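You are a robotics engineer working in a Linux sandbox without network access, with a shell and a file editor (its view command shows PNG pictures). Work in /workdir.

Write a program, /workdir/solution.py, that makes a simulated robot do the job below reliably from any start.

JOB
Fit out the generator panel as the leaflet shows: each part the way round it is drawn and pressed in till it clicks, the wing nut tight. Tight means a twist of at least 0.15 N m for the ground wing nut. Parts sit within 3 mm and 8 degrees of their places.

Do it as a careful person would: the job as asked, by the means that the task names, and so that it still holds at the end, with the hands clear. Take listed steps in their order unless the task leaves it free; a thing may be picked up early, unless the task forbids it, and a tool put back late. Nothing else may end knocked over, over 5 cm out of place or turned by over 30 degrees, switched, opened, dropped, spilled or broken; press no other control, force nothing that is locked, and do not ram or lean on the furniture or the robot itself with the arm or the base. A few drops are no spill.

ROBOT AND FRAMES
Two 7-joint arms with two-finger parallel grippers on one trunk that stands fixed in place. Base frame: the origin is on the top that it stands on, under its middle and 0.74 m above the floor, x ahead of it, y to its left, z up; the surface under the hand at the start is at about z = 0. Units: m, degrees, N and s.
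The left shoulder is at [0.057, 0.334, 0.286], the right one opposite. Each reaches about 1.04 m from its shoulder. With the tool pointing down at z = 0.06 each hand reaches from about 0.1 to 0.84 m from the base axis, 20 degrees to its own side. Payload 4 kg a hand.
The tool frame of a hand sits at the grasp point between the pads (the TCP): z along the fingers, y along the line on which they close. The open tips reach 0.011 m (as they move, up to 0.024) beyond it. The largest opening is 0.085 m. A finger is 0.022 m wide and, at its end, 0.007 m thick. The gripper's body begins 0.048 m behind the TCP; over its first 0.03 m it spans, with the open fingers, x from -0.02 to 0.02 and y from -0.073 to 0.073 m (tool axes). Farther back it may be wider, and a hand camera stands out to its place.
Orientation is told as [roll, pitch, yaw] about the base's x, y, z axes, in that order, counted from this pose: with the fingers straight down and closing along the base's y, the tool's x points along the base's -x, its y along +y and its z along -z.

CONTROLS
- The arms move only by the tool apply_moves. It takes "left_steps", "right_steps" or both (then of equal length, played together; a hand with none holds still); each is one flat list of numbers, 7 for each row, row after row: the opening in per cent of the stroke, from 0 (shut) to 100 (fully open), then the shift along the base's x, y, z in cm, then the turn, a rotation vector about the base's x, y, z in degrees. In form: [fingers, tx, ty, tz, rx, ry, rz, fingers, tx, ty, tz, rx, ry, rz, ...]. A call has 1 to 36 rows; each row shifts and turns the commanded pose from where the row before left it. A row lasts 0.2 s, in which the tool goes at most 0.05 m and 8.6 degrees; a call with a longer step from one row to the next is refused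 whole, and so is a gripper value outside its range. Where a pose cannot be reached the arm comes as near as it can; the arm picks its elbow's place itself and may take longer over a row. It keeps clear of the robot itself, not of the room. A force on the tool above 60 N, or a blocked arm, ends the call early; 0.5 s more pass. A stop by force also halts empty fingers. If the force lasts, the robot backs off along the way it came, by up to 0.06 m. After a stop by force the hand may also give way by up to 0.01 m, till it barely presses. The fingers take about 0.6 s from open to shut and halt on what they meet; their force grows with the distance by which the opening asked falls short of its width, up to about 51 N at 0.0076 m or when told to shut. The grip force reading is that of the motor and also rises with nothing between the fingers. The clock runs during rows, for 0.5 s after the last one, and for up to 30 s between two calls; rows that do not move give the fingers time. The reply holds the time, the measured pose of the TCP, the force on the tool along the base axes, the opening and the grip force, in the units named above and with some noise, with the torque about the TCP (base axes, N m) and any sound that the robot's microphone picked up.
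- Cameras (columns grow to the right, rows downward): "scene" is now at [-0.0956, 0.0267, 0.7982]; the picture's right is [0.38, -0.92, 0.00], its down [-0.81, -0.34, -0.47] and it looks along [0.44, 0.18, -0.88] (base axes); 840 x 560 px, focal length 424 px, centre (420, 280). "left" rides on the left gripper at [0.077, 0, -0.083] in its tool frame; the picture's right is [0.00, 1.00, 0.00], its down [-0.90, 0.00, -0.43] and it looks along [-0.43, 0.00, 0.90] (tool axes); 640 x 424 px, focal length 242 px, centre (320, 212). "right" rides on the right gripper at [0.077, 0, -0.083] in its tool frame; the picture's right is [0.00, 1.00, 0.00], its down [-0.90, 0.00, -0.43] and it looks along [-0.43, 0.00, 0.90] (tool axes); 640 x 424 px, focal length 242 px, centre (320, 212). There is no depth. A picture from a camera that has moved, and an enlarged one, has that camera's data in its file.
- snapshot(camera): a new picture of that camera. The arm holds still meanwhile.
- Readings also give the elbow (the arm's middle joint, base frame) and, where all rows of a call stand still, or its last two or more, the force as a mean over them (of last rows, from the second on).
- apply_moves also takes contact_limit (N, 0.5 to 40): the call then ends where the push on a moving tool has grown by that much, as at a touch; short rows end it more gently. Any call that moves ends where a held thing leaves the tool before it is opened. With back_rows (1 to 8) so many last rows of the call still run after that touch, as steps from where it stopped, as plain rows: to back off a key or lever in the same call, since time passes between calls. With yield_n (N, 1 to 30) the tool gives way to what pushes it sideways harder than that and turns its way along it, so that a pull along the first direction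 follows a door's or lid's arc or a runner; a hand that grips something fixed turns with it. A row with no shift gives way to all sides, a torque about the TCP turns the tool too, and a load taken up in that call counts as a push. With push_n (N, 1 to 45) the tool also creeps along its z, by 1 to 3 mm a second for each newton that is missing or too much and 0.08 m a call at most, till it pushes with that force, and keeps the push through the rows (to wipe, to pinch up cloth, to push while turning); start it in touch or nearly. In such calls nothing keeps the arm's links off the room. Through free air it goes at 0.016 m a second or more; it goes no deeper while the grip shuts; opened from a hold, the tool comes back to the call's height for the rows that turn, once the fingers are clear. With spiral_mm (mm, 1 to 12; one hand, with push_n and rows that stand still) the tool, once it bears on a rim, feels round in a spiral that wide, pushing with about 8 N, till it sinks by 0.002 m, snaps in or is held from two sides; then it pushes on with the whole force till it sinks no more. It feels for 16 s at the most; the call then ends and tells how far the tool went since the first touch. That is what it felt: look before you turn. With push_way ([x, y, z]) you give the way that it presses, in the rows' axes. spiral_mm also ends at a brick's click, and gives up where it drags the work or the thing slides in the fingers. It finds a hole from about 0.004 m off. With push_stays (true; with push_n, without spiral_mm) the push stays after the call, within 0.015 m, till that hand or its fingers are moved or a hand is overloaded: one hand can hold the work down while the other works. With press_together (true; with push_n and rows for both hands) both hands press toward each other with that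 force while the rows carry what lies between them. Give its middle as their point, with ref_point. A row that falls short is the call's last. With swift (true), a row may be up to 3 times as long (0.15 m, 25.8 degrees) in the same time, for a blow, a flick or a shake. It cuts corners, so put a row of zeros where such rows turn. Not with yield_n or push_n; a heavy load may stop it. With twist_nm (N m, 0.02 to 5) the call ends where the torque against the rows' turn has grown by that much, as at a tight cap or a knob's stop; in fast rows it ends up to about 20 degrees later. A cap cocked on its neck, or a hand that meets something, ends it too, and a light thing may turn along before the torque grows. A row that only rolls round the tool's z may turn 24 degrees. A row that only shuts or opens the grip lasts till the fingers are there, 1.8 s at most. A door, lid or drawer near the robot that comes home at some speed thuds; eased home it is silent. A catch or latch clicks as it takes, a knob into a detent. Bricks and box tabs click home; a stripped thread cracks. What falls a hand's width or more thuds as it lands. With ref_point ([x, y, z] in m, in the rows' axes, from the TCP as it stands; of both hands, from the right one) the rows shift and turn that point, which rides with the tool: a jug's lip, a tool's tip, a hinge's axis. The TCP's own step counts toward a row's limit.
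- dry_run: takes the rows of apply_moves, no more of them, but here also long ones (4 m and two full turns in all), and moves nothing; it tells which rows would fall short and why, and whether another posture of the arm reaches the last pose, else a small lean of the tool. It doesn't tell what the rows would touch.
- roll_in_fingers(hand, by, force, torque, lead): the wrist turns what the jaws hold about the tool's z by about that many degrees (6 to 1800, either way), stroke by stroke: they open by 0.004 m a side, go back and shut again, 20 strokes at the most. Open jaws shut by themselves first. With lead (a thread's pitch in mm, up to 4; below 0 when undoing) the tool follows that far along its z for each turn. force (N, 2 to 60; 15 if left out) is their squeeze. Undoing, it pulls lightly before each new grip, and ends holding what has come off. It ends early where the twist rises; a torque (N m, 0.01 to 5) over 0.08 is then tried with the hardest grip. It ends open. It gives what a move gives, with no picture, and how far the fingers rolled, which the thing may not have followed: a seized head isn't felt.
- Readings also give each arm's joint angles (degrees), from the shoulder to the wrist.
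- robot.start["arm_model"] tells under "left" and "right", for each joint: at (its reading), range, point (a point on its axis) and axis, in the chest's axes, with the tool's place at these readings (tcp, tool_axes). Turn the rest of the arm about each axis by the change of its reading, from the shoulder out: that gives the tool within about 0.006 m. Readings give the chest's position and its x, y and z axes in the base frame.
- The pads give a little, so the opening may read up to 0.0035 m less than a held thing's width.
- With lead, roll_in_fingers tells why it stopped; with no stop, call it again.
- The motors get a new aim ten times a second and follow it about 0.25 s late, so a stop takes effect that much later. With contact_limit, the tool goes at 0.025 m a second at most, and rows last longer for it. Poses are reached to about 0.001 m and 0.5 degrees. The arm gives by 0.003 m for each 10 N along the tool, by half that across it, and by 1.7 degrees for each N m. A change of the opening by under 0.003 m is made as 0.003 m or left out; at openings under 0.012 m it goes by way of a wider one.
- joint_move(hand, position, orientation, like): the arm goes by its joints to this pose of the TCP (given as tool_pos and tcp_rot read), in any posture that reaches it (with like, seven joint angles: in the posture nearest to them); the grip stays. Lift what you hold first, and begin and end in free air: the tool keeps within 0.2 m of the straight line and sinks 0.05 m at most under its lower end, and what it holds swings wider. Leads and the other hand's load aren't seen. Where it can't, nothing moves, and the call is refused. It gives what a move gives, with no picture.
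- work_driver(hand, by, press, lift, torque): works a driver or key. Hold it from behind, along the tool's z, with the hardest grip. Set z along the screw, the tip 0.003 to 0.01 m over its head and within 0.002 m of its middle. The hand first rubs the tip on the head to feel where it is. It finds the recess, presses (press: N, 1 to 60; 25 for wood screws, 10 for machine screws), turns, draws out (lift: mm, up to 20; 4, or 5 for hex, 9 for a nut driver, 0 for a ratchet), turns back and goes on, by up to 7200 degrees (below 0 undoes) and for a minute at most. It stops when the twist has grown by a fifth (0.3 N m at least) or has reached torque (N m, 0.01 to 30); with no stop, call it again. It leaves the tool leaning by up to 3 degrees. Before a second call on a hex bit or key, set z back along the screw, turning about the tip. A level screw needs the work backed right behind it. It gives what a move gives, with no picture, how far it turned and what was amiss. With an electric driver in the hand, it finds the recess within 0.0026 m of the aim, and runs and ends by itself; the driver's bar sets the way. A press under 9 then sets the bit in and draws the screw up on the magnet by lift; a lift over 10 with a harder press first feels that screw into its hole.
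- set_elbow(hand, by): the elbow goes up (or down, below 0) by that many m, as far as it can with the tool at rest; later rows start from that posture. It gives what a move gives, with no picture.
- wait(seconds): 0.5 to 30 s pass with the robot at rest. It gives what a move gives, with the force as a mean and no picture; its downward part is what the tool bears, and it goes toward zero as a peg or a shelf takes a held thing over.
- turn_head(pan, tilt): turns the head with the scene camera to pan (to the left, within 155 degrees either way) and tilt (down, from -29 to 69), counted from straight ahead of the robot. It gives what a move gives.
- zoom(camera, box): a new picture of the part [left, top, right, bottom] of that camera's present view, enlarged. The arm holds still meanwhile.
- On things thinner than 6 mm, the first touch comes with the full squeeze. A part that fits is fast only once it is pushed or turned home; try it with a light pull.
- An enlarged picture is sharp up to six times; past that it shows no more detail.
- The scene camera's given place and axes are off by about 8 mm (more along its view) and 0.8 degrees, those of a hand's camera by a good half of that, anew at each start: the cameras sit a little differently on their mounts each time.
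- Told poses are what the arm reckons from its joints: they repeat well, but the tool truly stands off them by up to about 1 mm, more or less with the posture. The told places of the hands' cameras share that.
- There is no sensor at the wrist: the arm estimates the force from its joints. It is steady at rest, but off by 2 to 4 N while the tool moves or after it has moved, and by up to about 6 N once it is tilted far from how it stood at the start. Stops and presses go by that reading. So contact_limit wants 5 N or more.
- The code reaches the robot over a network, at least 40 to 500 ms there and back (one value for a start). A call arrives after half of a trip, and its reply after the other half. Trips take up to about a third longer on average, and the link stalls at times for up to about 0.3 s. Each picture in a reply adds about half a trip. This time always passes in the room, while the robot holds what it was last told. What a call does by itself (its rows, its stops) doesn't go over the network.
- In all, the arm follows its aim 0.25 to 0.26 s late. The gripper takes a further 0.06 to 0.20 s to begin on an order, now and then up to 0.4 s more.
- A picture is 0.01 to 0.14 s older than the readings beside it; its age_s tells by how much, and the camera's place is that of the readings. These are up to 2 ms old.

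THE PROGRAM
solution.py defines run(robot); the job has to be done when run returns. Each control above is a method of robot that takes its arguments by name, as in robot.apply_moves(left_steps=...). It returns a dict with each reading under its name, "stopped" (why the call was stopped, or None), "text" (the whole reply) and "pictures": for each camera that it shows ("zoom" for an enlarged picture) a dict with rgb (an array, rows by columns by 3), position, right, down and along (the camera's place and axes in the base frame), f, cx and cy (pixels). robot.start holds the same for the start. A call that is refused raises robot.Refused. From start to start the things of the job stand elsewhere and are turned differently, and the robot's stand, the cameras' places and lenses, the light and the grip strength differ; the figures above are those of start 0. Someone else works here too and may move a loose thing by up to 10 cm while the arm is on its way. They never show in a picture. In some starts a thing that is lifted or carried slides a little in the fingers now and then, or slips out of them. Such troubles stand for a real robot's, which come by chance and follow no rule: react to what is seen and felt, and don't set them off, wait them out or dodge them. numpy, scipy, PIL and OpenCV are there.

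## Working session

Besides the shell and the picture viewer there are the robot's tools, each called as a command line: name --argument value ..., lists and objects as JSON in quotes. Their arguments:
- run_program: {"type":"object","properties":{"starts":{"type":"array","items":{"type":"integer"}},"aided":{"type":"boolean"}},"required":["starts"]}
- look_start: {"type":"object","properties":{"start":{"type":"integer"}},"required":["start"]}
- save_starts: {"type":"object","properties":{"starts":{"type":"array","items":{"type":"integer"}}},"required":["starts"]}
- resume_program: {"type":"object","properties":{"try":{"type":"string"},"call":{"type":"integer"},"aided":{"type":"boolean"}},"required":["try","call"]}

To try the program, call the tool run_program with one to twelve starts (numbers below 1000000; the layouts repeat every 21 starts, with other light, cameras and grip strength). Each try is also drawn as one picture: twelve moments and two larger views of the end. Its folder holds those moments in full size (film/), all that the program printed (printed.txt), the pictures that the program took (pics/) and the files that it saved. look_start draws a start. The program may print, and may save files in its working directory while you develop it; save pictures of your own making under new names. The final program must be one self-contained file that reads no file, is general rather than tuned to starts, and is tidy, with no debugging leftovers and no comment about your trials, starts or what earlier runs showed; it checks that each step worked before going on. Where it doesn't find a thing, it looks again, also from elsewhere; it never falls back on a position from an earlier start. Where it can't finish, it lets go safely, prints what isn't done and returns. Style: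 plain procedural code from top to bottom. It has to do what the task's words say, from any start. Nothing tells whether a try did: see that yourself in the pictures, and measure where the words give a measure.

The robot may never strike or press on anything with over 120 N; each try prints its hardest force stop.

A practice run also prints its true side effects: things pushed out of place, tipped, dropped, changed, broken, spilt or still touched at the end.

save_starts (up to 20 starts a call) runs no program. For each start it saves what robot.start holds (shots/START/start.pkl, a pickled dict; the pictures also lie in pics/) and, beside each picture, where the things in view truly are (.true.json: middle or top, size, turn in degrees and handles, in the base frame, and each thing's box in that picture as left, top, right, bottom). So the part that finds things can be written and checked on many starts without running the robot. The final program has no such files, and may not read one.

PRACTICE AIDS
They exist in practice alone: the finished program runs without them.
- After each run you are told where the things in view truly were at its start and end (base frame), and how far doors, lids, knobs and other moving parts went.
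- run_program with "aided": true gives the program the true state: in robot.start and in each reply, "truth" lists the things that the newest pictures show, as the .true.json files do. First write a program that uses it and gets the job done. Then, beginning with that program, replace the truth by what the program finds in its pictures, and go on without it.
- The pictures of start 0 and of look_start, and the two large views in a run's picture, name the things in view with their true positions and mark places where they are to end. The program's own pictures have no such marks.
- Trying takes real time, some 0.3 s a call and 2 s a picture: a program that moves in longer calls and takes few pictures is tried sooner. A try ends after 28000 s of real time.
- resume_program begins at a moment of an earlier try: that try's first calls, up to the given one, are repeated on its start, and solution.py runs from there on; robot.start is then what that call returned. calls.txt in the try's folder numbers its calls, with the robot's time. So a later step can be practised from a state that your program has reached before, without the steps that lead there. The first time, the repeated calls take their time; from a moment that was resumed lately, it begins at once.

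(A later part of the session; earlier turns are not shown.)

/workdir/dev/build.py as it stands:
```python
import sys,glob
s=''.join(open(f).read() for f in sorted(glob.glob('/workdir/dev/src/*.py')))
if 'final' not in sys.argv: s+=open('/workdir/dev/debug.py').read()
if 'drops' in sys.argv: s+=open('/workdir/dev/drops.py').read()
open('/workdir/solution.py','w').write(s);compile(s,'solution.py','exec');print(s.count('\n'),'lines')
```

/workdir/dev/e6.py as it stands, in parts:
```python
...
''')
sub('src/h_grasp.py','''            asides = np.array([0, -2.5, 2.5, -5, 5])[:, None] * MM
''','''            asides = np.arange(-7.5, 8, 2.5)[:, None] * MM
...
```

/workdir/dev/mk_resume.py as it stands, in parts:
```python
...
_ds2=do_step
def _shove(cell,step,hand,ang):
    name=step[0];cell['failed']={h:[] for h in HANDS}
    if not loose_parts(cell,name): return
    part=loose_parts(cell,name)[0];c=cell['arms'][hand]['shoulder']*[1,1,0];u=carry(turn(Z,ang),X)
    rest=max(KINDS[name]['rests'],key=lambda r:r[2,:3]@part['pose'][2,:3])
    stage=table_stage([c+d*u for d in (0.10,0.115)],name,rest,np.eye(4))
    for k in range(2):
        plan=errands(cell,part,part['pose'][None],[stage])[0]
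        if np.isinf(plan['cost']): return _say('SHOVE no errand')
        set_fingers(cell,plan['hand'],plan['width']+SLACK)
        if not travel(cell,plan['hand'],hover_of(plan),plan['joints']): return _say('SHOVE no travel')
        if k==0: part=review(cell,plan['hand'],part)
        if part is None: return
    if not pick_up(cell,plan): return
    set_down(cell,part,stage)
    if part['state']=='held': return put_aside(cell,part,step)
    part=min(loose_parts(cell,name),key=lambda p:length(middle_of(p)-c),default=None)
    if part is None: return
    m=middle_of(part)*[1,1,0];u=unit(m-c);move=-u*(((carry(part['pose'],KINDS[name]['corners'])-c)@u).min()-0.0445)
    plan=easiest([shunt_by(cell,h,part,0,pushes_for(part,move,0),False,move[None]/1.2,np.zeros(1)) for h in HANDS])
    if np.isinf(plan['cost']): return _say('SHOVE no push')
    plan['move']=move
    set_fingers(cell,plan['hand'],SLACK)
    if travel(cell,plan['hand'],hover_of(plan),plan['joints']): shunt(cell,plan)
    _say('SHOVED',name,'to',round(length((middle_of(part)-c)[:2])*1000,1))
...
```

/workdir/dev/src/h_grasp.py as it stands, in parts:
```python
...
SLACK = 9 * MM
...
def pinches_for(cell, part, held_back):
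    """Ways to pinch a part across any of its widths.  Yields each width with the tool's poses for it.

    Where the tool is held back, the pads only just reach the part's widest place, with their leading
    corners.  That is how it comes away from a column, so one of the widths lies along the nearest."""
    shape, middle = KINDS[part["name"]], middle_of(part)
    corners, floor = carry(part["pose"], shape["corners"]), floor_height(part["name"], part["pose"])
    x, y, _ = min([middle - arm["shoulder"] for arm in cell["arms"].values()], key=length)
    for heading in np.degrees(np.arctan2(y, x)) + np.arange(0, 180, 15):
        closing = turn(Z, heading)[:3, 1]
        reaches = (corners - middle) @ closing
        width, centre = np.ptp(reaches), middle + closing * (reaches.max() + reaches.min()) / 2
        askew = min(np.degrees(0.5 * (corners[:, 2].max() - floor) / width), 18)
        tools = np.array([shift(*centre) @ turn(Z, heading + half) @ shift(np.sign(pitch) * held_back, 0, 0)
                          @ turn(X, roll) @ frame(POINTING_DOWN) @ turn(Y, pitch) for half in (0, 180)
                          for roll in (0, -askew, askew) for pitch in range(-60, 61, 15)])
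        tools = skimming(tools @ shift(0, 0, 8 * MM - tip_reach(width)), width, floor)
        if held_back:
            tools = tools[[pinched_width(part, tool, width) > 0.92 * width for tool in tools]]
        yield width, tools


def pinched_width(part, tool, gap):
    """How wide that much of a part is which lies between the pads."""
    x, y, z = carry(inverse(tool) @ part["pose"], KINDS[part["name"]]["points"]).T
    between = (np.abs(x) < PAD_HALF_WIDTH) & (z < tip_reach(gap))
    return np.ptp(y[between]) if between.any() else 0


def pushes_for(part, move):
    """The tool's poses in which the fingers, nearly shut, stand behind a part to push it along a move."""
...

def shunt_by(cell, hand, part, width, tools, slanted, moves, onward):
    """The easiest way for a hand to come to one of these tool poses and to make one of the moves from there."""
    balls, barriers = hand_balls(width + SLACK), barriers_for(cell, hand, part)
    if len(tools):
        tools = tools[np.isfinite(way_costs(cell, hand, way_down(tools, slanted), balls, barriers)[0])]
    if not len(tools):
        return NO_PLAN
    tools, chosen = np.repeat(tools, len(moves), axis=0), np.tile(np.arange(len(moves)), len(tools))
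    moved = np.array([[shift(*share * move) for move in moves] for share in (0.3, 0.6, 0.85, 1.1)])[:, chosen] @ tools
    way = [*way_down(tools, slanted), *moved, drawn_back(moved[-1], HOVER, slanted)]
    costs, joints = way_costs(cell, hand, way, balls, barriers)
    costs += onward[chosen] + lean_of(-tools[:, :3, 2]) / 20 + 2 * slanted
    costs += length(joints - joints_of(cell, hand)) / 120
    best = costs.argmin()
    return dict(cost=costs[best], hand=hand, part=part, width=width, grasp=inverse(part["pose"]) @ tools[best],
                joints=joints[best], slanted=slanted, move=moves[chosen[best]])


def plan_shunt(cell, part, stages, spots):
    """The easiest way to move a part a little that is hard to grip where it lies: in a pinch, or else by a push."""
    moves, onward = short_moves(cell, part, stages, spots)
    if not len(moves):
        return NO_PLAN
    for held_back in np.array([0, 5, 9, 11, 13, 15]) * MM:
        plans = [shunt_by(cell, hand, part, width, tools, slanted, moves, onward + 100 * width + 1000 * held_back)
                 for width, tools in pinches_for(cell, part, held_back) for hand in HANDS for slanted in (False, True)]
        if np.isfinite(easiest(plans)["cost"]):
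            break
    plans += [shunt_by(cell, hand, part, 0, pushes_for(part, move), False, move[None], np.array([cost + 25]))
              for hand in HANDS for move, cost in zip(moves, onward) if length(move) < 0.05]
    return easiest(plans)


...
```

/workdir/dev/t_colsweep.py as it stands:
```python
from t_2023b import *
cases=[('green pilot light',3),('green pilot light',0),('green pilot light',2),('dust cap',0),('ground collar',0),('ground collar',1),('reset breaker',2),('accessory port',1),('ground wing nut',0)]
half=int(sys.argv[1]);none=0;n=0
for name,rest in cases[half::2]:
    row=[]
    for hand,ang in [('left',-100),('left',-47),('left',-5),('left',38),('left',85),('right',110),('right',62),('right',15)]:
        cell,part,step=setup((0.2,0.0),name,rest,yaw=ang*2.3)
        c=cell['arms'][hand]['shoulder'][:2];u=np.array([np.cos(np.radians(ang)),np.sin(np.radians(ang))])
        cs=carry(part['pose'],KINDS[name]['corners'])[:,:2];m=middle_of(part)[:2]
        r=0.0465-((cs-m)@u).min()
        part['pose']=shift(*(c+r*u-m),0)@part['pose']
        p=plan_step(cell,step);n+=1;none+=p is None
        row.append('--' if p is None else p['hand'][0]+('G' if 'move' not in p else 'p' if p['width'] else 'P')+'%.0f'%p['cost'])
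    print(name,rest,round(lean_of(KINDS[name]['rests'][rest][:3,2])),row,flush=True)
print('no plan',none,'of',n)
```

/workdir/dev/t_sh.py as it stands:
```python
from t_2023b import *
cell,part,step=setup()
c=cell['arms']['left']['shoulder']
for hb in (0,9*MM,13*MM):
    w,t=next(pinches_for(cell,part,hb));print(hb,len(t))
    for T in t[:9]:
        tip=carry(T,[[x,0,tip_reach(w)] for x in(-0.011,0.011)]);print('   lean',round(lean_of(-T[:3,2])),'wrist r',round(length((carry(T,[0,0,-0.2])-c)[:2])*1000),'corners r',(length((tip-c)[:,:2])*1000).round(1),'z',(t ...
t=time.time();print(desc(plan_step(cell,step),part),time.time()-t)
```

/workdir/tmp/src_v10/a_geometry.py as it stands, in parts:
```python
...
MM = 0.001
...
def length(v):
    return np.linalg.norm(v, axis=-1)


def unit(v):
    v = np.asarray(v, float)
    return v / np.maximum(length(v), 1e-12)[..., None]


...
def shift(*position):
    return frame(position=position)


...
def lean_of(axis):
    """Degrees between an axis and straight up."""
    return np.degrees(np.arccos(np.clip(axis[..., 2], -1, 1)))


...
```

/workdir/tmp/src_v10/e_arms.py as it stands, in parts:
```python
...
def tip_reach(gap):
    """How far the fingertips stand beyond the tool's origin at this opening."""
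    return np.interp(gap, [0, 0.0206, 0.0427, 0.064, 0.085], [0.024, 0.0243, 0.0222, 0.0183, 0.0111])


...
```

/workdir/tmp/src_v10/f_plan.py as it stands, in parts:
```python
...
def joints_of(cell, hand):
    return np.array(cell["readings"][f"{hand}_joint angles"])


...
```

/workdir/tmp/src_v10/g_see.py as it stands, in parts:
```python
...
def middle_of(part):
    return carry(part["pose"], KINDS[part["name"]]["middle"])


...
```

```bash
cd /workdir; sed -n 15,40p runs/043_start2023/log.txt | cut -c1-220; cat dev/wv.py dev/t_col.py | head -60; grep -h "REFUSED" runs/0*/log.txt | sed -E 's/^\[[ 0-9.]*\]//' | cut -c1-170 | sed -E 's/[0-9.]+/N/g' | sort | uniq -c | sort -rn | head
```

```text
[ 568.9]    swing right True [ 63.  43.   0.  59.   0.  78. 117.] dq 4.0
[ 568.9] sight w005 right True [294.3 199.9] -89.9 [-3.2 -0.2  0.9 -2.4  0.7 -7.8]
[ 582.3]    swing right True [  69.   43.    0.   59.    0.   77. -114.] dq 0.0
[ 582.3] sight w006 right True [294.2 200.2] -90.0 [-2.7 -0.1  1.3 -0.2 -0.3 -6.2]
[ 582.3]    route 2
[ 590.3]    swing right True [-20.   0.  -0.  80.  -0. 100.  -0.] dq 8.0
[ 590.3] sight w007 scene True [294.2 200.2] -90.0 [ 0.3  2.   8.1 -5.   3.3  1.6]
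[ 590.3] recognise w010 [222. -88.  12.] round outlet at [215.2 -87.9  18.8] yaw 109.9 lean 0 | true round outlet d [-0.8  0.1 -0.2] yaw -10.0 tilt 0 met 0.92
[ 590.3] recognise w011 [446. 456.  12.] square outlet at [433.3 448.4  16.5] yaw -38.0 lean 0 | true square outlet d [-0.7  0.4 -0.5] yaw -38.0 tilt 0 met 0.91
[ 590.3] recognise w012 [ 254. -164.   12.] accessory port at [ 251.4 -162.2   16.6] yaw 0.0 lean 0 | true accessory port d [-0.6  0.8 -0.4] yaw 88.0 tilt 0 met 0.77
[ 590.3] recognise w013 [386. -88.  12.] reset breaker at [391.3 -75.8  10.5] yaw -32.7 lean 80 | true reset breaker d [-0.7  0.2 -0.5] yaw 147.0 tilt 79 met 0.89
[ 590.3] recognise w014 [494. 636.  12.] square outlet at [475.4 642.4  16.5] yaw 48.4 lean 0 | true square outlet d [-0.6  1.4 -0.5] yaw 48.0 tilt 0 met 0.89
[ 590.3] recognise w015 [418. 372.  12.] orange pilot light at [415.  374.2  12.5] yaw -0.0 lean 0 | true orange pilot light d [-1.   0.2 -0.5] yaw 59.0 tilt 0 met 0.86
[ 590.3] recognise w016 [110. 144.  12.] dust cap at [112.  145.6   9.1] yaw -0.0 lean 0 | true dust cap d [-1.   0.6  0.1] yaw 129.0 tilt 0 met 0.96
[ 590.3] recognise w017 [126. -20.  12.] reset breaker at [117.1 -29.5  10.5] yaw 132.3 lean 80 | true reset breaker d [-0.9  0.5 -0.5] yaw -48.0 tilt 79 met 0.88
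[ 590.3] recognise w018 [102. 284.  12.] green pilot light at [ 98.9 289.3  12.6] yaw -0.0 lean 180 | true green pilot light d [-1.1  0.3 -0.4] yaw 10.0 tilt 180 met 0.69
[ 590.3] search True []
[ 590.3] === STEP ('green pilot light', (42, 36, 0)) call 30
[ 590.3] plan None
[ 590.3] recognise w020 [102. 284.  12.] green pilot light at [ 98.9 289.2  12.6] yaw -0.0 lean 180 | true green pilot light d [-1.1  0.2 -0.4] yaw 10.0 tilt 180 met 0.68
[ 590.3] search True []
[ 590.3] plan None
[ 590.3] recognise w022 [102. 284.  12.] green pilot light at [ 98.9 289.3  12.6] yaw -0.0 lean 180 | true green pilot light d [-1.1  0.3 -0.4] yaw 10.0 tilt 180 met 0.71
[ 590.3] search True []
[ 590.3] plan None
[ 590.3] STEP FAILED green pilot light
# helpers for the saved views
from common import *
load(globals())
def getw(run,n):
    d=pickle.load(open(f'/workdir/runs/{run}/w{n:03d}.pkl','rb'))
    v=dict(d['view']);rgb=cv2.imdecode(d['jpg'],1);v['rgb']=rgb;v['image']=cv2.GaussianBlur(rgb.astype(np.float32),(0,0),0.7)
    return v,d
if __name__=='__main__':
    ims=[];labs=[]
    for a in sys.argv[3:]:
        if '_' in a: run=a;continue
        v,d=getw(run,int(a))
        ims.append(overlay(globals(),v,[(KINDS[p['name']],p['pose']) for p in d['cell']['parts'] if p['state']!='held']) if os.environ.get('OV') else np.ascontiguousarray(v['rgb'][:,:,::-1]));labs.append(run[-9:]+' '+a+' '+d['camera'])
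    mont(ims,int(sys.argv[1]),int(sys.argv[2]),'/workdir/tmp/m.png',labs)
# colour features of the true part in every examine view
from wv import *
import re
def cellof(d,v):
    c=d['cell'];c['wide']={k:dict(w,image=np.zeros(w['image'].shape[:2]+(3,),np.float32)) for k,w in c['wide'].items()};return c
def truepose(t,SGN=0):
    sh=KINDS[t['name']]
    for rest in sh['rests']:
        if abs(lean_of(rest[:3,2])-t['tilt'])>8 or (t['tilt']>5 and (rest[2,0]*SGN<0.5 if SGN else rest[2,0]<0.5)): continue
        T=turn(Z,t['yaw']-np.degrees(np.arctan2(rest[1,0],rest[0,0])))@rest
        T[:2,3]+=np.array(t['centre'][:2])-carry(T,sh['middle'])[:2]
        return T
def examines(run):
    seen=set()
    for l in open(glob.glob(f'/workdir/runs/{run}/log.txt')[0] if os.path.exists(f'/workdir/runs/{run}/log.txt') else f'/workdir/runs/{run}/printed.txt'):
        m=re.search(r'recognise w(\d+) (\[.*?\]) (None)?',l)
        if not m: continue
        n=int(m[1]);v,d=getw(run,n);place=d['points'].mean(0)
        key=(d['camera'],tuple((v['told'][:3,3]*50).round()),tuple((place[:2]*40).round()))
        if key in seen: continue
        seen.add(key)
        tr=[t for t in d['cell']['readings'].get('truth') or [] if t['name'] in KINDS and t['centre'][2]<0.03]
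        t=min(tr,key=lambda t:length(np.array(t['centre'])-place),default=None)
        if t is not None and length((np.array(t['centre'])-place)[:2])>0.04: t=None
        yield n,v,d,place,t,bool(m[3])
def feats(shape,pose,view,screens):
    chosen = outline_points(shape, pose, view, screens)
    pixels, across = edge_profiles(shape, pose, view, chosen, 1)[:2]
    inward = 1.2 * MM / pixel_size(view, pose[:3, 3])
    inside = sample(view["image"], (pixels - inward * across)[None])[0] + 8
    ground = view["image"][::4, ::4].reshape(-1, 3) + 8
    greyest = np.ptp(ground, axis=1) / ground.max(1) < 0.25
    grey = np.median(ground[greyest], axis=0) if greyest.mean() > 0.1 else np.full(3, ground.mean())
    out=[]
    for index, piece in enumerate(shape["pieces"]):
        own = shape["owner"][chosen] == index
        if shape["span"][chosen][own].sum() < 25 * MM: continue
        out.append((index,piece['colour'],np.percentile(inside[own] / grey, 70 if piece["colour"] == "pale" else 50, axis=0)))
    return out
if __name__=='__main__':
    rows=[]
    for run in sys.argv[2:]:
        for n,v,d,place,t,none in examines(run):
            if t is None: continue
            cell=cellof(d,v);T=truepose(t)
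            if T is None: continue
    123     REFUSED joint_move it found no way there; nothing moved
```

```bash
cd /workdir/dev; python3 - <<'E'
p='src/h_grasp.py';s=open(p).read()
s=s.replace("for roll in (0, -askew, askew) for pitch in range(-60, 61, 15)])","for roll in (0, -askew, askew) for pitch in (*range(-60, 61, 15), -25, 25)])")
s=s.replace("> 0.92 * width","> 0.88 * width")
s=s.replace("np.array([0, 5, 9, 11, 13, 15]) * MM","np.array([0, 5, 9, 11, 13, 14, 15, 16]) * MM")
open(p,'w').write(s)
s=open('mk_resume.py').read()
s=s.replace("pushes_for(part,move,0)","pushes_for(part,move)[0::3] if 0 else _central(part,move)")
s=s.replace("def _shove(","""def _central(part,move):
    t=pushes_for(part,move);tips=(t@shift(0,0,tip_reach(SLACK)))[:,:3,3]
    return t[np.abs((tips-middle_of(part))@np.cross(Z,unit(move)))<0.002]
def _shove(""")
open('mk_resume.py','w').write(s)
s=open('t_colsweep.py').read()
s=s.replace("r=0.0465-","r=0.045-").replace("[('left',-100),('left',-47),('left',-5),('left',38),('left',85),('right',110),('right',62),('right',15)]","[('left',-100),('left',-47),('left',38),('right',62),('right',15)]")
s=s.replace("+'%.0f'%p['cost'])","+'%.0f'%p['cost']+(' L%.0f %.2f'%(lean_of(-(part['pose']@p['grasp'])[:3,2]),pinched_width(part,part['pose']@p['grasp'],p['width'])/p['width']) if p['width'] else ''))")
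open('t_colsweep.py','w').write(s)
E
export OMP_NUM_THREADS=1 OPENBLAS_NUM_THREADS=1; time (python3 t_colsweep.py 0 > ../tmp/sw0.txt & python3 t_colsweep.py 1 > ../tmp/sw1.txt; wait); cat ../tmp/sw0.txt ../tmp/sw1.txt; python3 t_np.py 043_start2023:19:6 | tail -1
```

```text
green pilot light 3 180 ['rp58 L30 0.92', 'rp57 L30 0.92', '--', 'lp49 L30 0.91', 'lp48 L30 0.92']
green pilot light 2 75 ['rp42 L30 0.96', '--', '--', 'lp39 L30 0.88', 'rp32 L60 0.97']
ground collar 0 0 ['--', '--', '--', '--', '--']
reset breaker 2 80 ['rp43 L35 0.97', 'rp37 L30 1.06', 'lp42 L62 1.03', 'lp38 L30 1.17', 'lp36 L30 0.97']
ground wing nut 0 0 ['--', '--', '--', '--', 'rp32 L62 0.88']
no plan 12 of 25
green pilot light 0 0 ['rp39 L48 1.00', 'rp38 L30 0.98', 'lp43 L62 0.97', 'rp36 L62 0.96', 'rp32 L62 0.96']
dust cap 0 0 ['rp32 L30 0.92', 'rp28 L30 0.92', 'lp38 L45 1.00', 'rp29 L45 1.00', 'lp28 L30 1.00']
ground collar 1 90 ['--', '--', '--', '--', '--']
accessory port 1 82 ['rp34 L30 1.00', 'rp42 L30 1.00', 'lp36 L48 0.88', 'rp38 L45 0.93', 'lG9 L58 1.00']
no plan 5 of 20
real	3m38.071s
user	6m28.670s
sys	0m24.507s
```

```bash
cd /workdir/dev; python3 mk_resume.py resume shove
```

```text
2250 lines
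```

resume_program --try "040_start2023" --call 244 --aided true

```text
start 2023: the program ran to its end; ended at 1384 s after 426 calls; force stops 1, the hardest at 60 N; side effects: none; picture: runs/044_start2023/film.png
truly, at the start (base frame, m): ground collar middle [0.345, -0.304, 0.005], turned 89.0 degrees; square outlet middle [0.476, 0.641, 0.017], turned 48.0 degrees; square outlet middle [0.434, 0.448, 0.017], turned -38.0 degrees; reset breaker middle [0.118, -0.03, 0.011], turned -48.0 degrees; reset breaker middle [0.392, -0.076, 0.011], turned 147.0 degrees; round outlet middle [0.216, -0.088, 0.019], turned -10.0 degrees; accessory port middle [0.252, -0.163, 0.017], turned 88.0 degrees; engine switch middle [0.183, 0.567, 0.014], turned -157.0 degrees; volt meter middle [0.383, 0.525, 0.018], turned -51.0 degrees; hour meter middle [0.447, 0.274, 0.016], turned -123.0 degrees; green pilot light middle [0.174, 0.259, 0.013], turned 135.0 degrees; orange pilot light middle [0.416, 0.374, 0.013], turned 59.0 degrees; dust cap middle [0.113, 0.145, 0.009], turned 129.0 degrees; ground wing nut middle [0.323, -0.166, 0.009], turned -113.0 degrees; generator panel leaflet middle [0.622, 0.295, 0.133], turned -93.0 degrees
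truly, at the end (base frame, m): ground collar middle [0.331, 0.045, 0.05], turned 119.0 degrees; square outlet middle [0.476, 0.641, 0.017], turned 48.0 degrees; square outlet middle [0.434, 0.448, 0.017], turned -38.0 degrees; reset breaker middle [0.118, -0.03, 0.011], turned -48.0 degrees; reset breaker middle [0.392, -0.076, 0.011], turned 147.0 degrees; round outlet middle [0.216, -0.088, 0.019], turned -10.0 degrees; accessory port middle [0.259, 0.052, 0.037], turned 45.0 degrees; engine switch middle [0.331, 0.36, 0.042], turned -90.0 degrees; volt meter middle [0.331, 0.295, 0.036], turned -90.0 degrees; hour meter middle [0.331, 0.22, 0.038], turned -90.0 degrees; green pilot light middle [0.331, 0.158, 0.042], turned -136.0 degrees; orange pilot light middle [0.331, 0.111, 0.042], turned 50.0 degrees; dust cap middle [0.259, 0.052, 0.054], turned -135.0 degrees; ground wing nut middle [0.331, 0.045, 0.063], turned -93.0 degrees
HARNESS ground collar fitted after 0 shunts
HARNESS ground wing nut fitted after 0 shunts
HARNESS hour meter fitted after 0 shunts
HARNESS volt meter fitted after 0 shunts
HARNESS engine switch fitted after 0 shunts
HARNESS green pilot light fitted after 3 shunts
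HARNESS orange pilot light fitted after 1 shunts
HARNESS skips square outlet
HARNESS skips square outlet
HARNESS skips reset breaker
HARNESS skips reset breaker
HARNESS skips round outlet
HARNESS accessory port fitted after 1 shunts
HARNESS dust cap fitted after 1 shunts
All parts are fitted.
```

```bash
cd /workdir; cp tmp/final_v10.py solution.py; R=$(ls -dt runs/*_start2023 | head -1); echo $R; grep -nE "STEP|SHOVE|plan |shunted|shut|pick_up|REFUSED|  ! |review|set_down|END" $R/log.txt | cut -c1-200 | head -120
```

```text
runs/044_start2023
32:[ 590.4] === STEP ('green pilot light', (42, 36, 0)) call 30
33:[ 590.4] plan right cost 55.0 direct shunt w 22 [-0.021 -0.077  0.   ] pitch 150
37:[ 622.8] plan right cost 53.9 direct shunt w 22 [-0.021 -0.077  0.   ] pitch 150
38:[ 639.2]    shut F [ 6.  -6.   3.6] gap 0.0
40:[ 642.2] shunted green pilot light at [105.9 287.2  12.5] yaw -0.0 lean 180 | true green pilot light d [ 3.9 -5.8 -0.5] yaw 22.0 tilt 180
41:[ 642.2] plan right cost 59.3 direct shunt w 22 [-0.021 -0.077  0.   ] pitch 150
45:[ 658.3] plan right cost 58.8 direct shunt w 22 [-0.021 -0.077  0.   ] pitch 150
46:[ 675.1]    shut F [ 2.1 -1.4  2.8] gap 15.2
47:[ 676.8]    ! apply_moves stopped in row 2 (right hand): the force on the tool passed its limit at 60 N (the readings are from after the stop); the commande None
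49:[ 680.5] shunted green pilot light at [103.7 289.9  12.7] yaw -0.0 lean 180 | true green pilot light d [17.7 22.9 -0.3] yaw -61.0 tilt 180
50:[ 680.5] plan right cost 46.4 direct shunt w 22 [ 0.009 -0.034  0.   ] pitch 135
54:[ 698.0] plan right cost 44.0 direct shunt w 22 [ 0.009 -0.034  0.   ] pitch 135
55:[ 712.8]    shut F [ 1.7 -0.7  2.1] gap 21.7
57:[ 719.2] shunted green pilot light at [ 95.6 235.7  12.7] yaw 0.0 lean 180 | true green pilot light d [-1.4  0.7 -0.3] yaw -60.0 tilt 180
58:[ 719.2] plan left cost 22.2 direct False pitch 132
64:[ 743.5] plan left cost 26.0 direct False pitch 132
65:[ 753.3]    shut F [ 0.8 -0.4 -1.9] gap 22.0
66:[ 754.8] pick_up True F [ 3.  -0.2 -2.6] gap 22.0 width 21.9
71:[ 767.3] set_down gone green pilot light at [ 494.6 -120.2   15.4] yaw 45.5 lean 117 | true green pilot light d [ 9.6 -3.2  4.4] yaw -121.0 tilt 90
72:[ 767.3] plan right cost 15.7 direct False pitch 60
78:[ 787.6] plan right cost 14.8 direct False pitch 60
79:[ 797.0]    shut F [ 0.8 -1.4  1.8] gap 21.7
80:[ 798.5] pick_up True F [-0.2 -0.4  0.7] gap 21.7 width 21.9
85:[ 813.8] set_down gone green pilot light at [574.1 -79.7  13. ] yaw -0.2 lean 0 | true green pilot light d [ 0.1 -0.7  0. ] yaw -167.0 tilt 0
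86:[ 813.8] plan right cost 2.6 direct True pitch 0
90:[ 823.5] plan right cost 1.4 direct True pitch 0
91:[ 830.2]    shut F [-0.4 -0.1  2.3] gap 21.7
92:[ 831.6] pick_up True F [-1.  -0.8 -0.9] gap 21.7 width 21.9
99:[ 843.1]    ! apply_moves None snap
101:[ 846.8] STEP DONE green pilot light
107:[ 867.5]    shut F [ 0.9  1.2 -1.6] gap 21.7
108:[ 868.9] pick_up True F [ 2.8  0.3 -2.8] gap 21.7 width 21.9
113:[ 882.8] set_down gone orange pilot light at [  80.  -217.4   13.2] yaw 29.9 lean 0 | true orange pilot light d [-0.   0.6  0.2] yaw 89.0 tilt 0
116:[ 902.1] shunted orange pilot light at [  68.2 -275.7   12.7] yaw -0.0 lean 0 | true orange pilot light d [ 1.2 -5.7 -0.3] yaw 85.0 tilt 0
117:[ 902.1] SHOVED orange pilot light to 55.0
118:[ 902.1] === STEP ('orange pilot light', (89, 36, 0)) call 171
119:[ 902.1] plan left cost 26.8 direct shunt w 22 [0.092 0.092 0.   ] pitch 30
122:[ 923.6] plan left cost 24.2 direct shunt w 22 [0.092 0.092 0.   ] pitch 30
123:[ 942.4]    shut F [ 0.9 -0.1 -0.9] gap 22.8
125:[ 952.7] shunted orange pilot light at [ 157.1 -177.    13.3] yaw 0.0 lean 0 | true orange pilot light d [1.1 1.  0.3] yaw 80.0 tilt 0
126:[ 952.7] plan left cost 2.6 direct True pitch 0
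129:[ 958.7] plan left cost 1.9 direct True pitch 0
130:[ 965.5]    shut F [ 2.4 -0.5  0.2] gap 22.0
131:[ 966.9] pick_up True F [ 0.6 -0.3 -3.9] gap 22.0 width 21.9
137:[ 979.3]    ! apply_moves None snap
139:[ 983.0] STEP DONE orange pilot light
143:[ 997.0]    shut F [ 0.8 -0.8 -2.4] gap 30.8
144:[ 998.4] pick_up True F [ 1.8  0.  -4.3] gap 30.8 width 30.9
149:[1012.3] set_down gone accessory port at [116.9 430.   16.8] yaw 60.1 lean 0 | true accessory port d [ 0.9 -2.  -0.2] yaw 143.0 tilt 0
152:[1029.6] shunted accessory port at [ 88.9 382.5  17.2] yaw -0.0 lean 0 | true accessory port d [-0.1 -7.5  0.2] yaw 132.0 tilt 0
153:[1029.6] SHOVED accessory port to 60.2
154:[1029.6] === STEP ('accessory port', (148, -36, 0)) call 235
155:[1029.6] plan left cost 34.3 direct shunt w 31 [0.092 0.092 0.   ] pitch 45
158:[1044.5] plan left cost 18.2 direct False pitch 60
160:[1054.9]    REFUSED joint_move it found no way there; nothing moved
161:[1057.2]    REFUSED joint_move it found no way there; nothing moved
162:[1058.8]    REFUSED joint_move it found no way there; nothing moved
164:[1060.1]    REFUSED joint_move it found no way there; nothing moved
165:[1061.3]    REFUSED joint_move it found no way there; nothing moved
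166:[1062.4]    REFUSED joint_move it found no way there; nothing moved
168:[1064.0]    REFUSED joint_move it found no way there; nothing moved
169:[1065.2]    REFUSED joint_move it found no way there; nothing moved
170:[1066.3]    REFUSED joint_move it found no way there; nothing moved
172:[1067.6]    REFUSED joint_move it found no way there; nothing moved
173:[1068.6]    REFUSED joint_move it found no way there; nothing moved
174:[1069.6]    REFUSED joint_move it found no way there; nothing moved
176:[1069.6] plan left cost 24.9 direct False pitch 60
177:[1076.4]    shut F [ 1.   0.6 -1.2] gap 0.0
178:[1078.2] pick_up False F [ 1.1 -1.1 -2.7] gap 40.1 width 30.9
179:[1078.2] plan left cost 32.9 direct False pitch 60
180:[1086.5]    REFUSED joint_move it found no way there; nothing moved
181:[1086.5]    REFUSED joint_move it found no way there; nothing moved
182:[1087.6]    REFUSED joint_move it found no way there; nothing moved
184:[1088.9]    REFUSED joint_move it found no way there; nothing moved
185:[1088.9]    REFUSED joint_move it found no way there; nothing moved
186:[1088.9]    REFUSED joint_move it found no way there; nothing moved
188:[1090.4]    REFUSED joint_move it found no way there; nothing moved
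189:[1091.5]    REFUSED joint_move it found no way there; nothing moved
190:[1092.5]    REFUSED joint_move it found no way there; nothing moved
192:[1093.9]    REFUSED joint_move it found no way there; nothing moved
193:[1095.0]    REFUSED joint_move it found no way there; nothing moved
194:[1096.0]    REFUSED joint_move it found no way there; nothing moved
196:[1096.0] plan left cost 40.0 direct shunt w 31 [0.034 0.126 0.   ] pitch 60
199:[1105.7] plan left cost 35.6 direct shunt w 31 [0.092 0.092 0.   ] pitch 45
203:[1125.7] plan left cost 38.5 direct shunt w 31 [0.092 0.092 0.   ] pitch 60
207:[1144.8] plan left cost 38.4 direct shunt w 31 [0.092 0.092 0.   ] pitch 60
208:[1158.5]    shut F [ 0.9 -0.3 -0.7] gap 30.4
210:[1168.8] shunted accessory port at [180.8 481.4  17.8] yaw -0.0 lean 0 | true accessory port d [-1.2 -2.6  0.8] yaw 137.0 tilt 0
211:[1168.8] plan left cost 5.7 direct True pitch 24
214:[1179.1] plan left cost 4.3 direct True pitch 24
215:[1185.4]    shut F [ 0.1  0.1 -0.5] gap 30.0
216:[1186.8] pick_up True F [ 1.9  0.  -1.5] gap 30.0 width 30.9
228:[1218.7]    ! apply_moves None snap
231:[1221.0] STEP DONE accessory port
235:[1232.9]    shut F [ 1.5 -0.4 -2.1] gap 25.3
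236:[1234.3] pick_up True F [ 1.1 -1.8 -1.5] gap 25.3 width 26.9
241:[1246.9] set_down gone dust cap at [ 159.8 -273.    10.2] yaw 59.9 lean 0 | true dust cap d [-1.2 -0.   1.2] yaw -166.0 tilt 0
244:[1263.8] shunted dust cap at [ 110.8 -301.8   10.2] yaw 0.0 lean 0 | true dust cap d [-6.2  2.2  1.2] yaw -164.0 tilt 0
245:[1263.8] SHOVED dust cap to 58.3
246:[1263.8] === STEP ('dust cap', (148, -36, 11)) call 352
247:[1263.8] plan left cost 23.2 direct shunt w 27 [0.092 0.092 0.   ] pitch 30
251:[1282.2] plan left cost 23.1 direct shunt w 27 [0.092 0.092 0.   ] pitch 60
255:[1305.9] plan left cost 24.7 direct shunt w 27 [0.092 0.092 0.   ] pitch 45
258:[1318.9] plan left cost 24.3 direct shunt w 27 [0.092 0.092 0.   ] pitch 45
259:[1335.8]    shut F [ 1.  1. -3.] gap 24.9
261:[1346.2] shunted dust cap at [ 207.4 -210.7   10.2] yaw 0.0 lean 0 | true dust cap d [-1.6  0.3  1.2] yaw -164.0 tilt 0
262:[1346.2] plan left cost 2.9 direct True pitch 0
266:[1353.4] plan left cost 2.2 direct True pitch 0
267:[1360.3]    shut F [ 1.7  0.4 -1.1] gap 24.9
268:[1361.7] pick_up True F [ 2.  -0.5 -3.9] gap 24.9 width 26.9
272:[1369.3]    ! apply_moves None snap
275:[1373.4] STEP DONE dust cap
278:[1383.9] END real 985 {'fit': 13, 'sight_plate': 2, 'find_work': 2, 'way_costs': 163, 'find_route': 7, 'ask': 2, 'swing': 7, 'look': 1, 'recognise': 18, 'search': 11, 'plan_step': 195, 'forget': 0
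```

```bash
cd /workdir/dev; python3 - <<'E'
p='src/h_grasp.py';s=open(p).read()
s=s.replace('''def shunt_by(cell, hand, part, width, tools, slanted, moves, onward):
    """The easiest way for a hand to come to one of these tool poses and to make one of the moves from there."""
''','''def shunt_by(cell, hand, part, width, tools, slanted, moves, onward, held_back=0):
    """The easiest way for a hand to come to one of these tool poses and to make one of the moves from there.

    A tool that is held back has to go backward, so that the part can't wedge between it and what lies beyond."""
''')
s=s.replace('''    costs += length(joints - joints_of(cell, hand)) / 120
    best = costs.argmin()
    return dict(cost=costs[best], hand=hand, part=part, width=width, grasp=inverse''','''    costs += length(joints - joints_of(cell, hand)) / 120 + 1000 * held_back
    if held_back:
        costs[(tools[:, :3, 2] * unit(moves[chosen])).sum(1) >= -0.85 * length(tools[:, :2, 2])] = np.inf
    best = costs.argmin()
    return dict(cost=costs[best], hand=hand, part=part, width=width, grasp=inverse''')
s=s.replace("onward + 100 * width + 1000 * held_back)","onward + 100 * width, held_back)")
open(p,'w').write(s)
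E
sed -n '/^def pinches_for/,/^def pushes_for/p;/^def shunt_by/,/^def plan_by_stages/p' src/h_grasp.py; python3 t_sh.py | tail -1; python3 mk_resume.py resume shove
```

```text
def pinches_for(cell, part, held_back):
    """Ways to pinch a part across any of its widths.  Yields each width with the tool's poses for it.

    Where the tool is held back, the pads only just reach the part's widest place, with their leading
    corners.  That is how it comes away from a column, so one of the widths lies along the nearest."""
    shape, middle = KINDS[part["name"]], middle_of(part)
    corners, floor = carry(part["pose"], shape["corners"]), floor_height(part["name"], part["pose"])
    x, y, _ = min([middle - arm["shoulder"] for arm in cell["arms"].values()], key=length)
    for heading in np.degrees(np.arctan2(y, x)) + np.arange(0, 180, 15):
        closing = turn(Z, heading)[:3, 1]
        reaches = (corners - middle) @ closing
        width, centre = np.ptp(reaches), middle + closing * (reaches.max() + reaches.min()) / 2
        askew = min(np.degrees(0.5 * (corners[:, 2].max() - floor) / width), 18)
        tools = np.array([shift(*centre) @ turn(Z, heading + half) @ shift(np.sign(pitch) * held_back, 0, 0)
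                          @ turn(X, roll) @ frame(POINTING_DOWN) @ turn(Y, pitch) for half in (0, 180)
                          for roll in (0, -askew, askew) for pitch in (*range(-60, 61, 15), -25, 25)])
        tools = skimming(tools @ shift(0, 0, 8 * MM - tip_reach(width)), width, floor)
        if held_back:
            tools = tools[[pinched_width(part, tool, width) > 0.88 * width for tool in tools]]
        yield width, tools


def pinched_width(part, tool, gap):
    """How wide that much of a part is which lies between the pads."""
    x, y, z = carry(inverse(tool) @ part["pose"], KINDS[part["name"]]["points"]).T
    between = (np.abs(x) < PAD_HALF_WIDTH) & (z < tip_reach(gap))
    return np.ptp(y[between]) if between.any() else 0


def pushes_for(part, move):
def shunt_by(cell, hand, part, width, tools, slanted, moves, onward, held_back=0):
    """The easiest way for a hand to come to one of these tool poses and to make one of the moves from there.

    A tool that is held back has to go backward, so that the part can't wedge between it and what lies beyond."""
    balls, barriers = hand_balls(width + SLACK), barriers_for(cell, hand, part)
    if len(tools):
        tools = tools[np.isfinite(way_costs(cell, hand, way_down(tools, slanted), balls, barriers)[0])]
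    if not len(tools):
        return NO_PLAN
    tools, chosen = np.repeat(tools, len(moves), axis=0), np.tile(np.arange(len(moves)), len(tools))
    moved = np.array([[shift(*share * move) for move in moves] for share in (0.3, 0.6, 0.85, 1.1)])[:, chosen] @ tools
    way = [*way_down(tools, slanted), *moved, drawn_back(moved[-1], HOVER, slanted)]
    costs, joints = way_costs(cell, hand, way, balls, barriers)
    costs += onward[chosen] + lean_of(-tools[:, :3, 2]) / 20 + 2 * slanted
    costs += length(joints - joints_of(cell, hand)) / 120 + 1000 * held_back
    if held_back:
        costs[(tools[:, :3, 2] * unit(moves[chosen])).sum(1) >= -0.85 * length(tools[:, :2, 2])] = np.inf
    best = costs.argmin()
    return dict(cost=costs[best], hand=hand, part=part, width=width, grasp=inverse(part["pose"]) @ tools[best],
                joints=joints[best], slanted=slanted, move=moves[chosen[best]])


def plan_shunt(cell, part, stages, spots):
    """The easiest way to move a part a little that is hard to grip where it lies: in a pinch, or else by a push."""
    moves, onward = short_moves(cell, part, stages, spots)
    if not len(moves):
        return NO_PLAN
    for held_back in np.array([0, 5, 9, 11, 13, 14, 15, 16]) * MM:
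        plans = [shunt_by(cell, hand, part, width, tools, slanted, moves, onward + 100 * width, held_back)
                 for width, tools in pinches_for(cell, part, held_back) for hand in HANDS for slanted in (False, True)]
        if np.isfinite(easiest(plans)["cost"]):
            break
    plans += [shunt_by(cell, hand, part, 0, pushes_for(part, move), False, move[None], np.array([cost + 25]))
              for hand in HANDS for move, cost in zip(moves, onward) if length(move) < 0.05]
    return easiest(plans)


def plan_by_stages(cell, part, step):
right 55.6 move [ 21. -77.] lean 30 w 22 sl 0 10.569303274154663
2254 lines
```

resume_program --try "040_start2023" --call 244 --aided true

```text
start 2023: the program ran to its end; ended at 1142 s after 311 calls; force stops 0; side effects: none; picture: runs/045_start2023/film.png
truly, at the start (base frame, m): ground collar middle [0.345, -0.304, 0.005], turned 89.0 degrees; square outlet middle [0.476, 0.641, 0.017], turned 48.0 degrees; square outlet middle [0.434, 0.448, 0.017], turned -38.0 degrees; reset breaker middle [0.118, -0.03, 0.011], turned -48.0 degrees; reset breaker middle [0.392, -0.076, 0.011], turned 147.0 degrees; round outlet middle [0.216, -0.088, 0.019], turned -10.0 degrees; accessory port middle [0.252, -0.163, 0.017], turned 88.0 degrees; engine switch middle [0.183, 0.567, 0.014], turned -157.0 degrees; volt meter middle [0.383, 0.525, 0.018], turned -51.0 degrees; hour meter middle [0.447, 0.274, 0.016], turned -123.0 degrees; green pilot light middle [0.174, 0.259, 0.013], turned 135.0 degrees; orange pilot light middle [0.416, 0.374, 0.013], turned 59.0 degrees; dust cap middle [0.113, 0.145, 0.009], turned 129.0 degrees; ground wing nut middle [0.323, -0.166, 0.009], turned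 -113.0 degrees; generator panel leaflet middle [0.622, 0.295, 0.133], turned -93.0 degrees
truly, at the end (base frame, m): ground collar middle [0.331, 0.045, 0.05], turned 119.0 degrees; square outlet middle [0.476, 0.641, 0.017], turned 48.0 degrees; square outlet middle [0.434, 0.448, 0.017], turned -38.0 degrees; reset breaker middle [0.118, -0.03, 0.011], turned -48.0 degrees; reset breaker middle [0.392, -0.076, 0.011], turned 147.0 degrees; round outlet middle [0.216, -0.088, 0.019], turned -10.0 degrees; accessory port middle [0.259, 0.052, 0.037], turned 169.0 degrees; engine switch middle [0.331, 0.36, 0.042], turned -90.0 degrees; volt meter middle [0.331, 0.295, 0.036], turned -90.0 degrees; hour meter middle [0.331, 0.22, 0.038], turned -90.0 degrees; green pilot light middle [0.331, 0.158, 0.042], turned 120.0 degrees; orange pilot light middle [0.331, 0.111, 0.042], turned -174.0 degrees; dust cap middle [0.259, 0.052, 0.054], turned 122.0 degrees; ground wing nut middle [0.331, 0.045, 0.063], turned -93.0 degrees
HARNESS ground collar fitted after 0 shunts
HARNESS ground wing nut fitted after 0 shunts
HARNESS hour meter fitted after 0 shunts
HARNESS volt meter fitted after 0 shunts
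HARNESS engine switch fitted after 0 shunts
HARNESS green pilot light fitted after 1 shunts
HARNESS orange pilot light fitted after 1 shunts
HARNESS skips square outlet
HARNESS skips square outlet
HARNESS skips reset breaker
HARNESS skips reset breaker
HARNESS skips round outlet
HARNESS accessory port fitted after 1 shunts
HARNESS dust cap fitted after 0 shunts
All parts are fitted.
```

```bash
cd /workdir; cp tmp/final_v10.py solution.py; R=$(ls -dt runs/*_start2023 | head -1); echo $R; grep -nE "STEP|SHOVE|plan |shunted|shut|pick_up|  ! |review|set_down|END" $R/log.txt | cut -c1-200 | head -120
```

```text
runs/045_start2023
32:[ 590.0] === STEP ('green pilot light', (42, 36, 0)) call 30
33:[ 590.0] plan right cost 55.1 direct shunt w 22 [ 0.009 -0.034  0.   ] pitch 150
37:[ 621.1] plan right cost 53.1 direct shunt w 22 [ 0.009 -0.034  0.   ] pitch 150
38:[ 636.8]    shut F [ 2.1 -2.8  4.3] gap 15.6
40:[ 643.2] shunted green pilot light at [108.2 255.8  12.5] yaw -0.0 lean 180 | true green pilot light d [-0.8 -0.2 -0.5] yaw 9.0 tilt 180
41:[ 643.2] plan right cost 27.2 direct False pitch 120
45:[ 656.8] plan right cost 25.5 direct False pitch 120
46:[ 667.3]    shut F [ 1.6 -0.9  1.7] gap 22.0
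47:[ 668.8] pick_up True F [ 0.4 -1.6  1.6] gap 22.0 width 21.9
52:[ 688.3] set_down gone green pilot light at [613.5 -39.8  14.7] yaw -74.8 lean 117 | true green pilot light d [ -3.5 -15.8   3.7] yaw 119.0 tilt 90
53:[ 688.3] plan right cost 14.3 direct False pitch 36
57:[ 700.3] plan right cost 13.8 direct False pitch 36
58:[ 709.3]    shut F [-0.1 -0.3  1.3] gap 22.0
59:[ 710.7] pick_up True F [-0.6 -1.8 -0.5] gap 22.0 width 21.9
64:[ 726.1] set_down gone green pilot light at [ 494.5 -119.8   13. ] yaw -90.1 lean 0 | true green pilot light d [0.5 1.2 0. ] yaw 91.0 tilt 0
65:[ 726.1] plan right cost 2.0 direct True pitch 0
69:[ 731.6] plan right cost 1.6 direct True pitch 0
70:[ 738.6]    shut F [-0.8 -1.4  2. ] gap 21.7
71:[ 740.0] pick_up True F [ 1.1 -1.7  0.2] gap 21.7 width 21.9
77:[ 750.3]    ! apply_moves None snap
79:[ 754.0] STEP DONE green pilot light
83:[ 765.4]    shut F [0.4 0.  1.5] gap 21.7
84:[ 766.8] pick_up True F [ 0.  -1.5  0.2] gap 21.7 width 21.9
89:[ 780.1] set_down gone orange pilot light at [ 79.5 217.6  12.9] yaw 60.3 lean 0 | true orange pilot light d [-1.5  2.6 -0.1] yaw 119.0 tilt 0
93:[ 797.9] shunted orange pilot light at [ 69.1 275.2  13.1] yaw -0.0 lean 0 | true orange pilot light d [-1.9  3.2  0.1] yaw 127.0 tilt 0
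94:[ 797.9] SHOVED orange pilot light to 55.4
95:[ 797.9] === STEP ('orange pilot light', (89, 36, 0)) call 136
96:[ 797.9] plan right cost 36.5 direct shunt w 22 [ 0.057 -0.057  0.   ] pitch 31
100:[ 824.8] plan right cost 32.9 direct shunt w 22 [ 0.057 -0.057  0.   ] pitch 31
101:[ 843.2]    shut F [ 0.2 -1.2  1. ] gap 23.2
103:[ 851.5] shunted orange pilot light at [127.8 214.4  13.1] yaw -0.0 lean 0 | true orange pilot light d [1.8 0.4 0.1] yaw 126.0 tilt 0
104:[ 851.5] plan right cost 3.4 direct True pitch 12
107:[ 856.6] plan right cost 2.8 direct True pitch 12
108:[ 863.0]    shut F [-1.5 -1.   1.3] gap 21.7
109:[ 864.4] pick_up True F [-0.9 -0.5 -0.2] gap 21.7 width 21.9
116:[ 878.9]    ! apply_moves None snap
118:[ 882.5] STEP DONE orange pilot light
124:[ 908.2]    shut F [ 2.5 -1.3 -0.6] gap 30.8
125:[ 909.6] pick_up True F [ 0.6 -0.2 -3.6] gap 30.8 width 30.9
129:[ 921.8] set_down gone accessory port at [  99.3 -222.6   17.5] yaw 89.7 lean 0 | true accessory port d [-0.7  0.4  0.5] yaw 176.0 tilt 0
132:[ 939.1] shunted accessory port at [  80.4 -274.4   17.7] yaw -0.0 lean 0 | true accessory port d [-0.6 -1.4  0.7] yaw 175.0 tilt 0
133:[ 939.1] SHOVED accessory port to 59.4
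134:[ 939.1] === STEP ('accessory port', (148, -36, 0)) call 204
135:[ 939.1] plan left cost 24.6 direct shunt w 31 [0.126 0.034 0.   ] pitch 30
139:[ 959.9] plan left cost 24.6 direct shunt w 31 [0.021 0.077 0.   ] pitch 60
143:[ 981.1] plan left cost 24.2 direct shunt w 31 [0.021 0.077 0.   ] pitch 60
144:[ 999.2]    shut F [ 0.2 -0.8 -0.4] gap 30.0
146:[1007.3] shunted accessory port at [ 100.6 -194.9   16.6] yaw -0.0 lean 0 | true accessory port d [-2.4 -2.9 -0.4] yaw 176.0 tilt 0
147:[1007.3] plan left cost 3.4 direct True pitch 0
151:[1017.1] plan left cost 2.1 direct True pitch 0
152:[1023.7]    shut F [ 0.1 -0.2  0.4] gap 30.8
153:[1025.2] pick_up True F [ 0.5 -0.2 -2.6] gap 30.8 width 30.9
164:[1053.3]    ! apply_moves None snap
167:[1055.6] STEP DONE accessory port
171:[1067.3]    shut F [ 1.1  0.5 -4.7] gap 25.3
172:[1068.7] pick_up True F [ 1.2 -0.1 -4.2] gap 25.3 width 26.9
177:[1081.9] set_down gone dust cap at [  59.5 -215.4   10.2] yaw 90.4 lean 0 | true dust cap d [-0.5 -0.4  1.2] yaw -140.0 tilt 0
179:[1096.3]    ! apply_moves stopped in row 13 (left hand): the force on the tool changed by as much as was asked; the commanded pose now lies on the row's lin None
181:[1098.5] shunted dust cap at [  59.3 -249.9   10.3] yaw 0.0 lean 0 | true dust cap d [ 3.3 -9.9  1.3] yaw -149.0 tilt 0
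182:[1098.5] SHOVED dust cap to 80.2
183:[1098.5] === STEP ('dust cap', (148, -36, 11)) call 286
184:[1098.5] plan left cost 7.2 direct True pitch 24
187:[1106.4] plan left cost 6.2 direct True pitch 24
188:[1112.8]    shut F [ 2.2 -0.2 -0.2] gap 25.6
189:[1114.2] pick_up True F [ 0.9 -0.5 -3.1] gap 25.6 width 26.9
195:[1127.9]    ! apply_moves None snap
197:[1131.6] STEP DONE dust cap
200:[1141.5] END real 661 {'fit': 10, 'sight_plate': 2, 'find_work': 2, 'way_costs': 81, 'find_route': 4, 'ask': 1, 'swing': 4, 'look': 1, 'recognise': 15, 'search': 10, 'plan_step': 95, 'forget': 0, 
```

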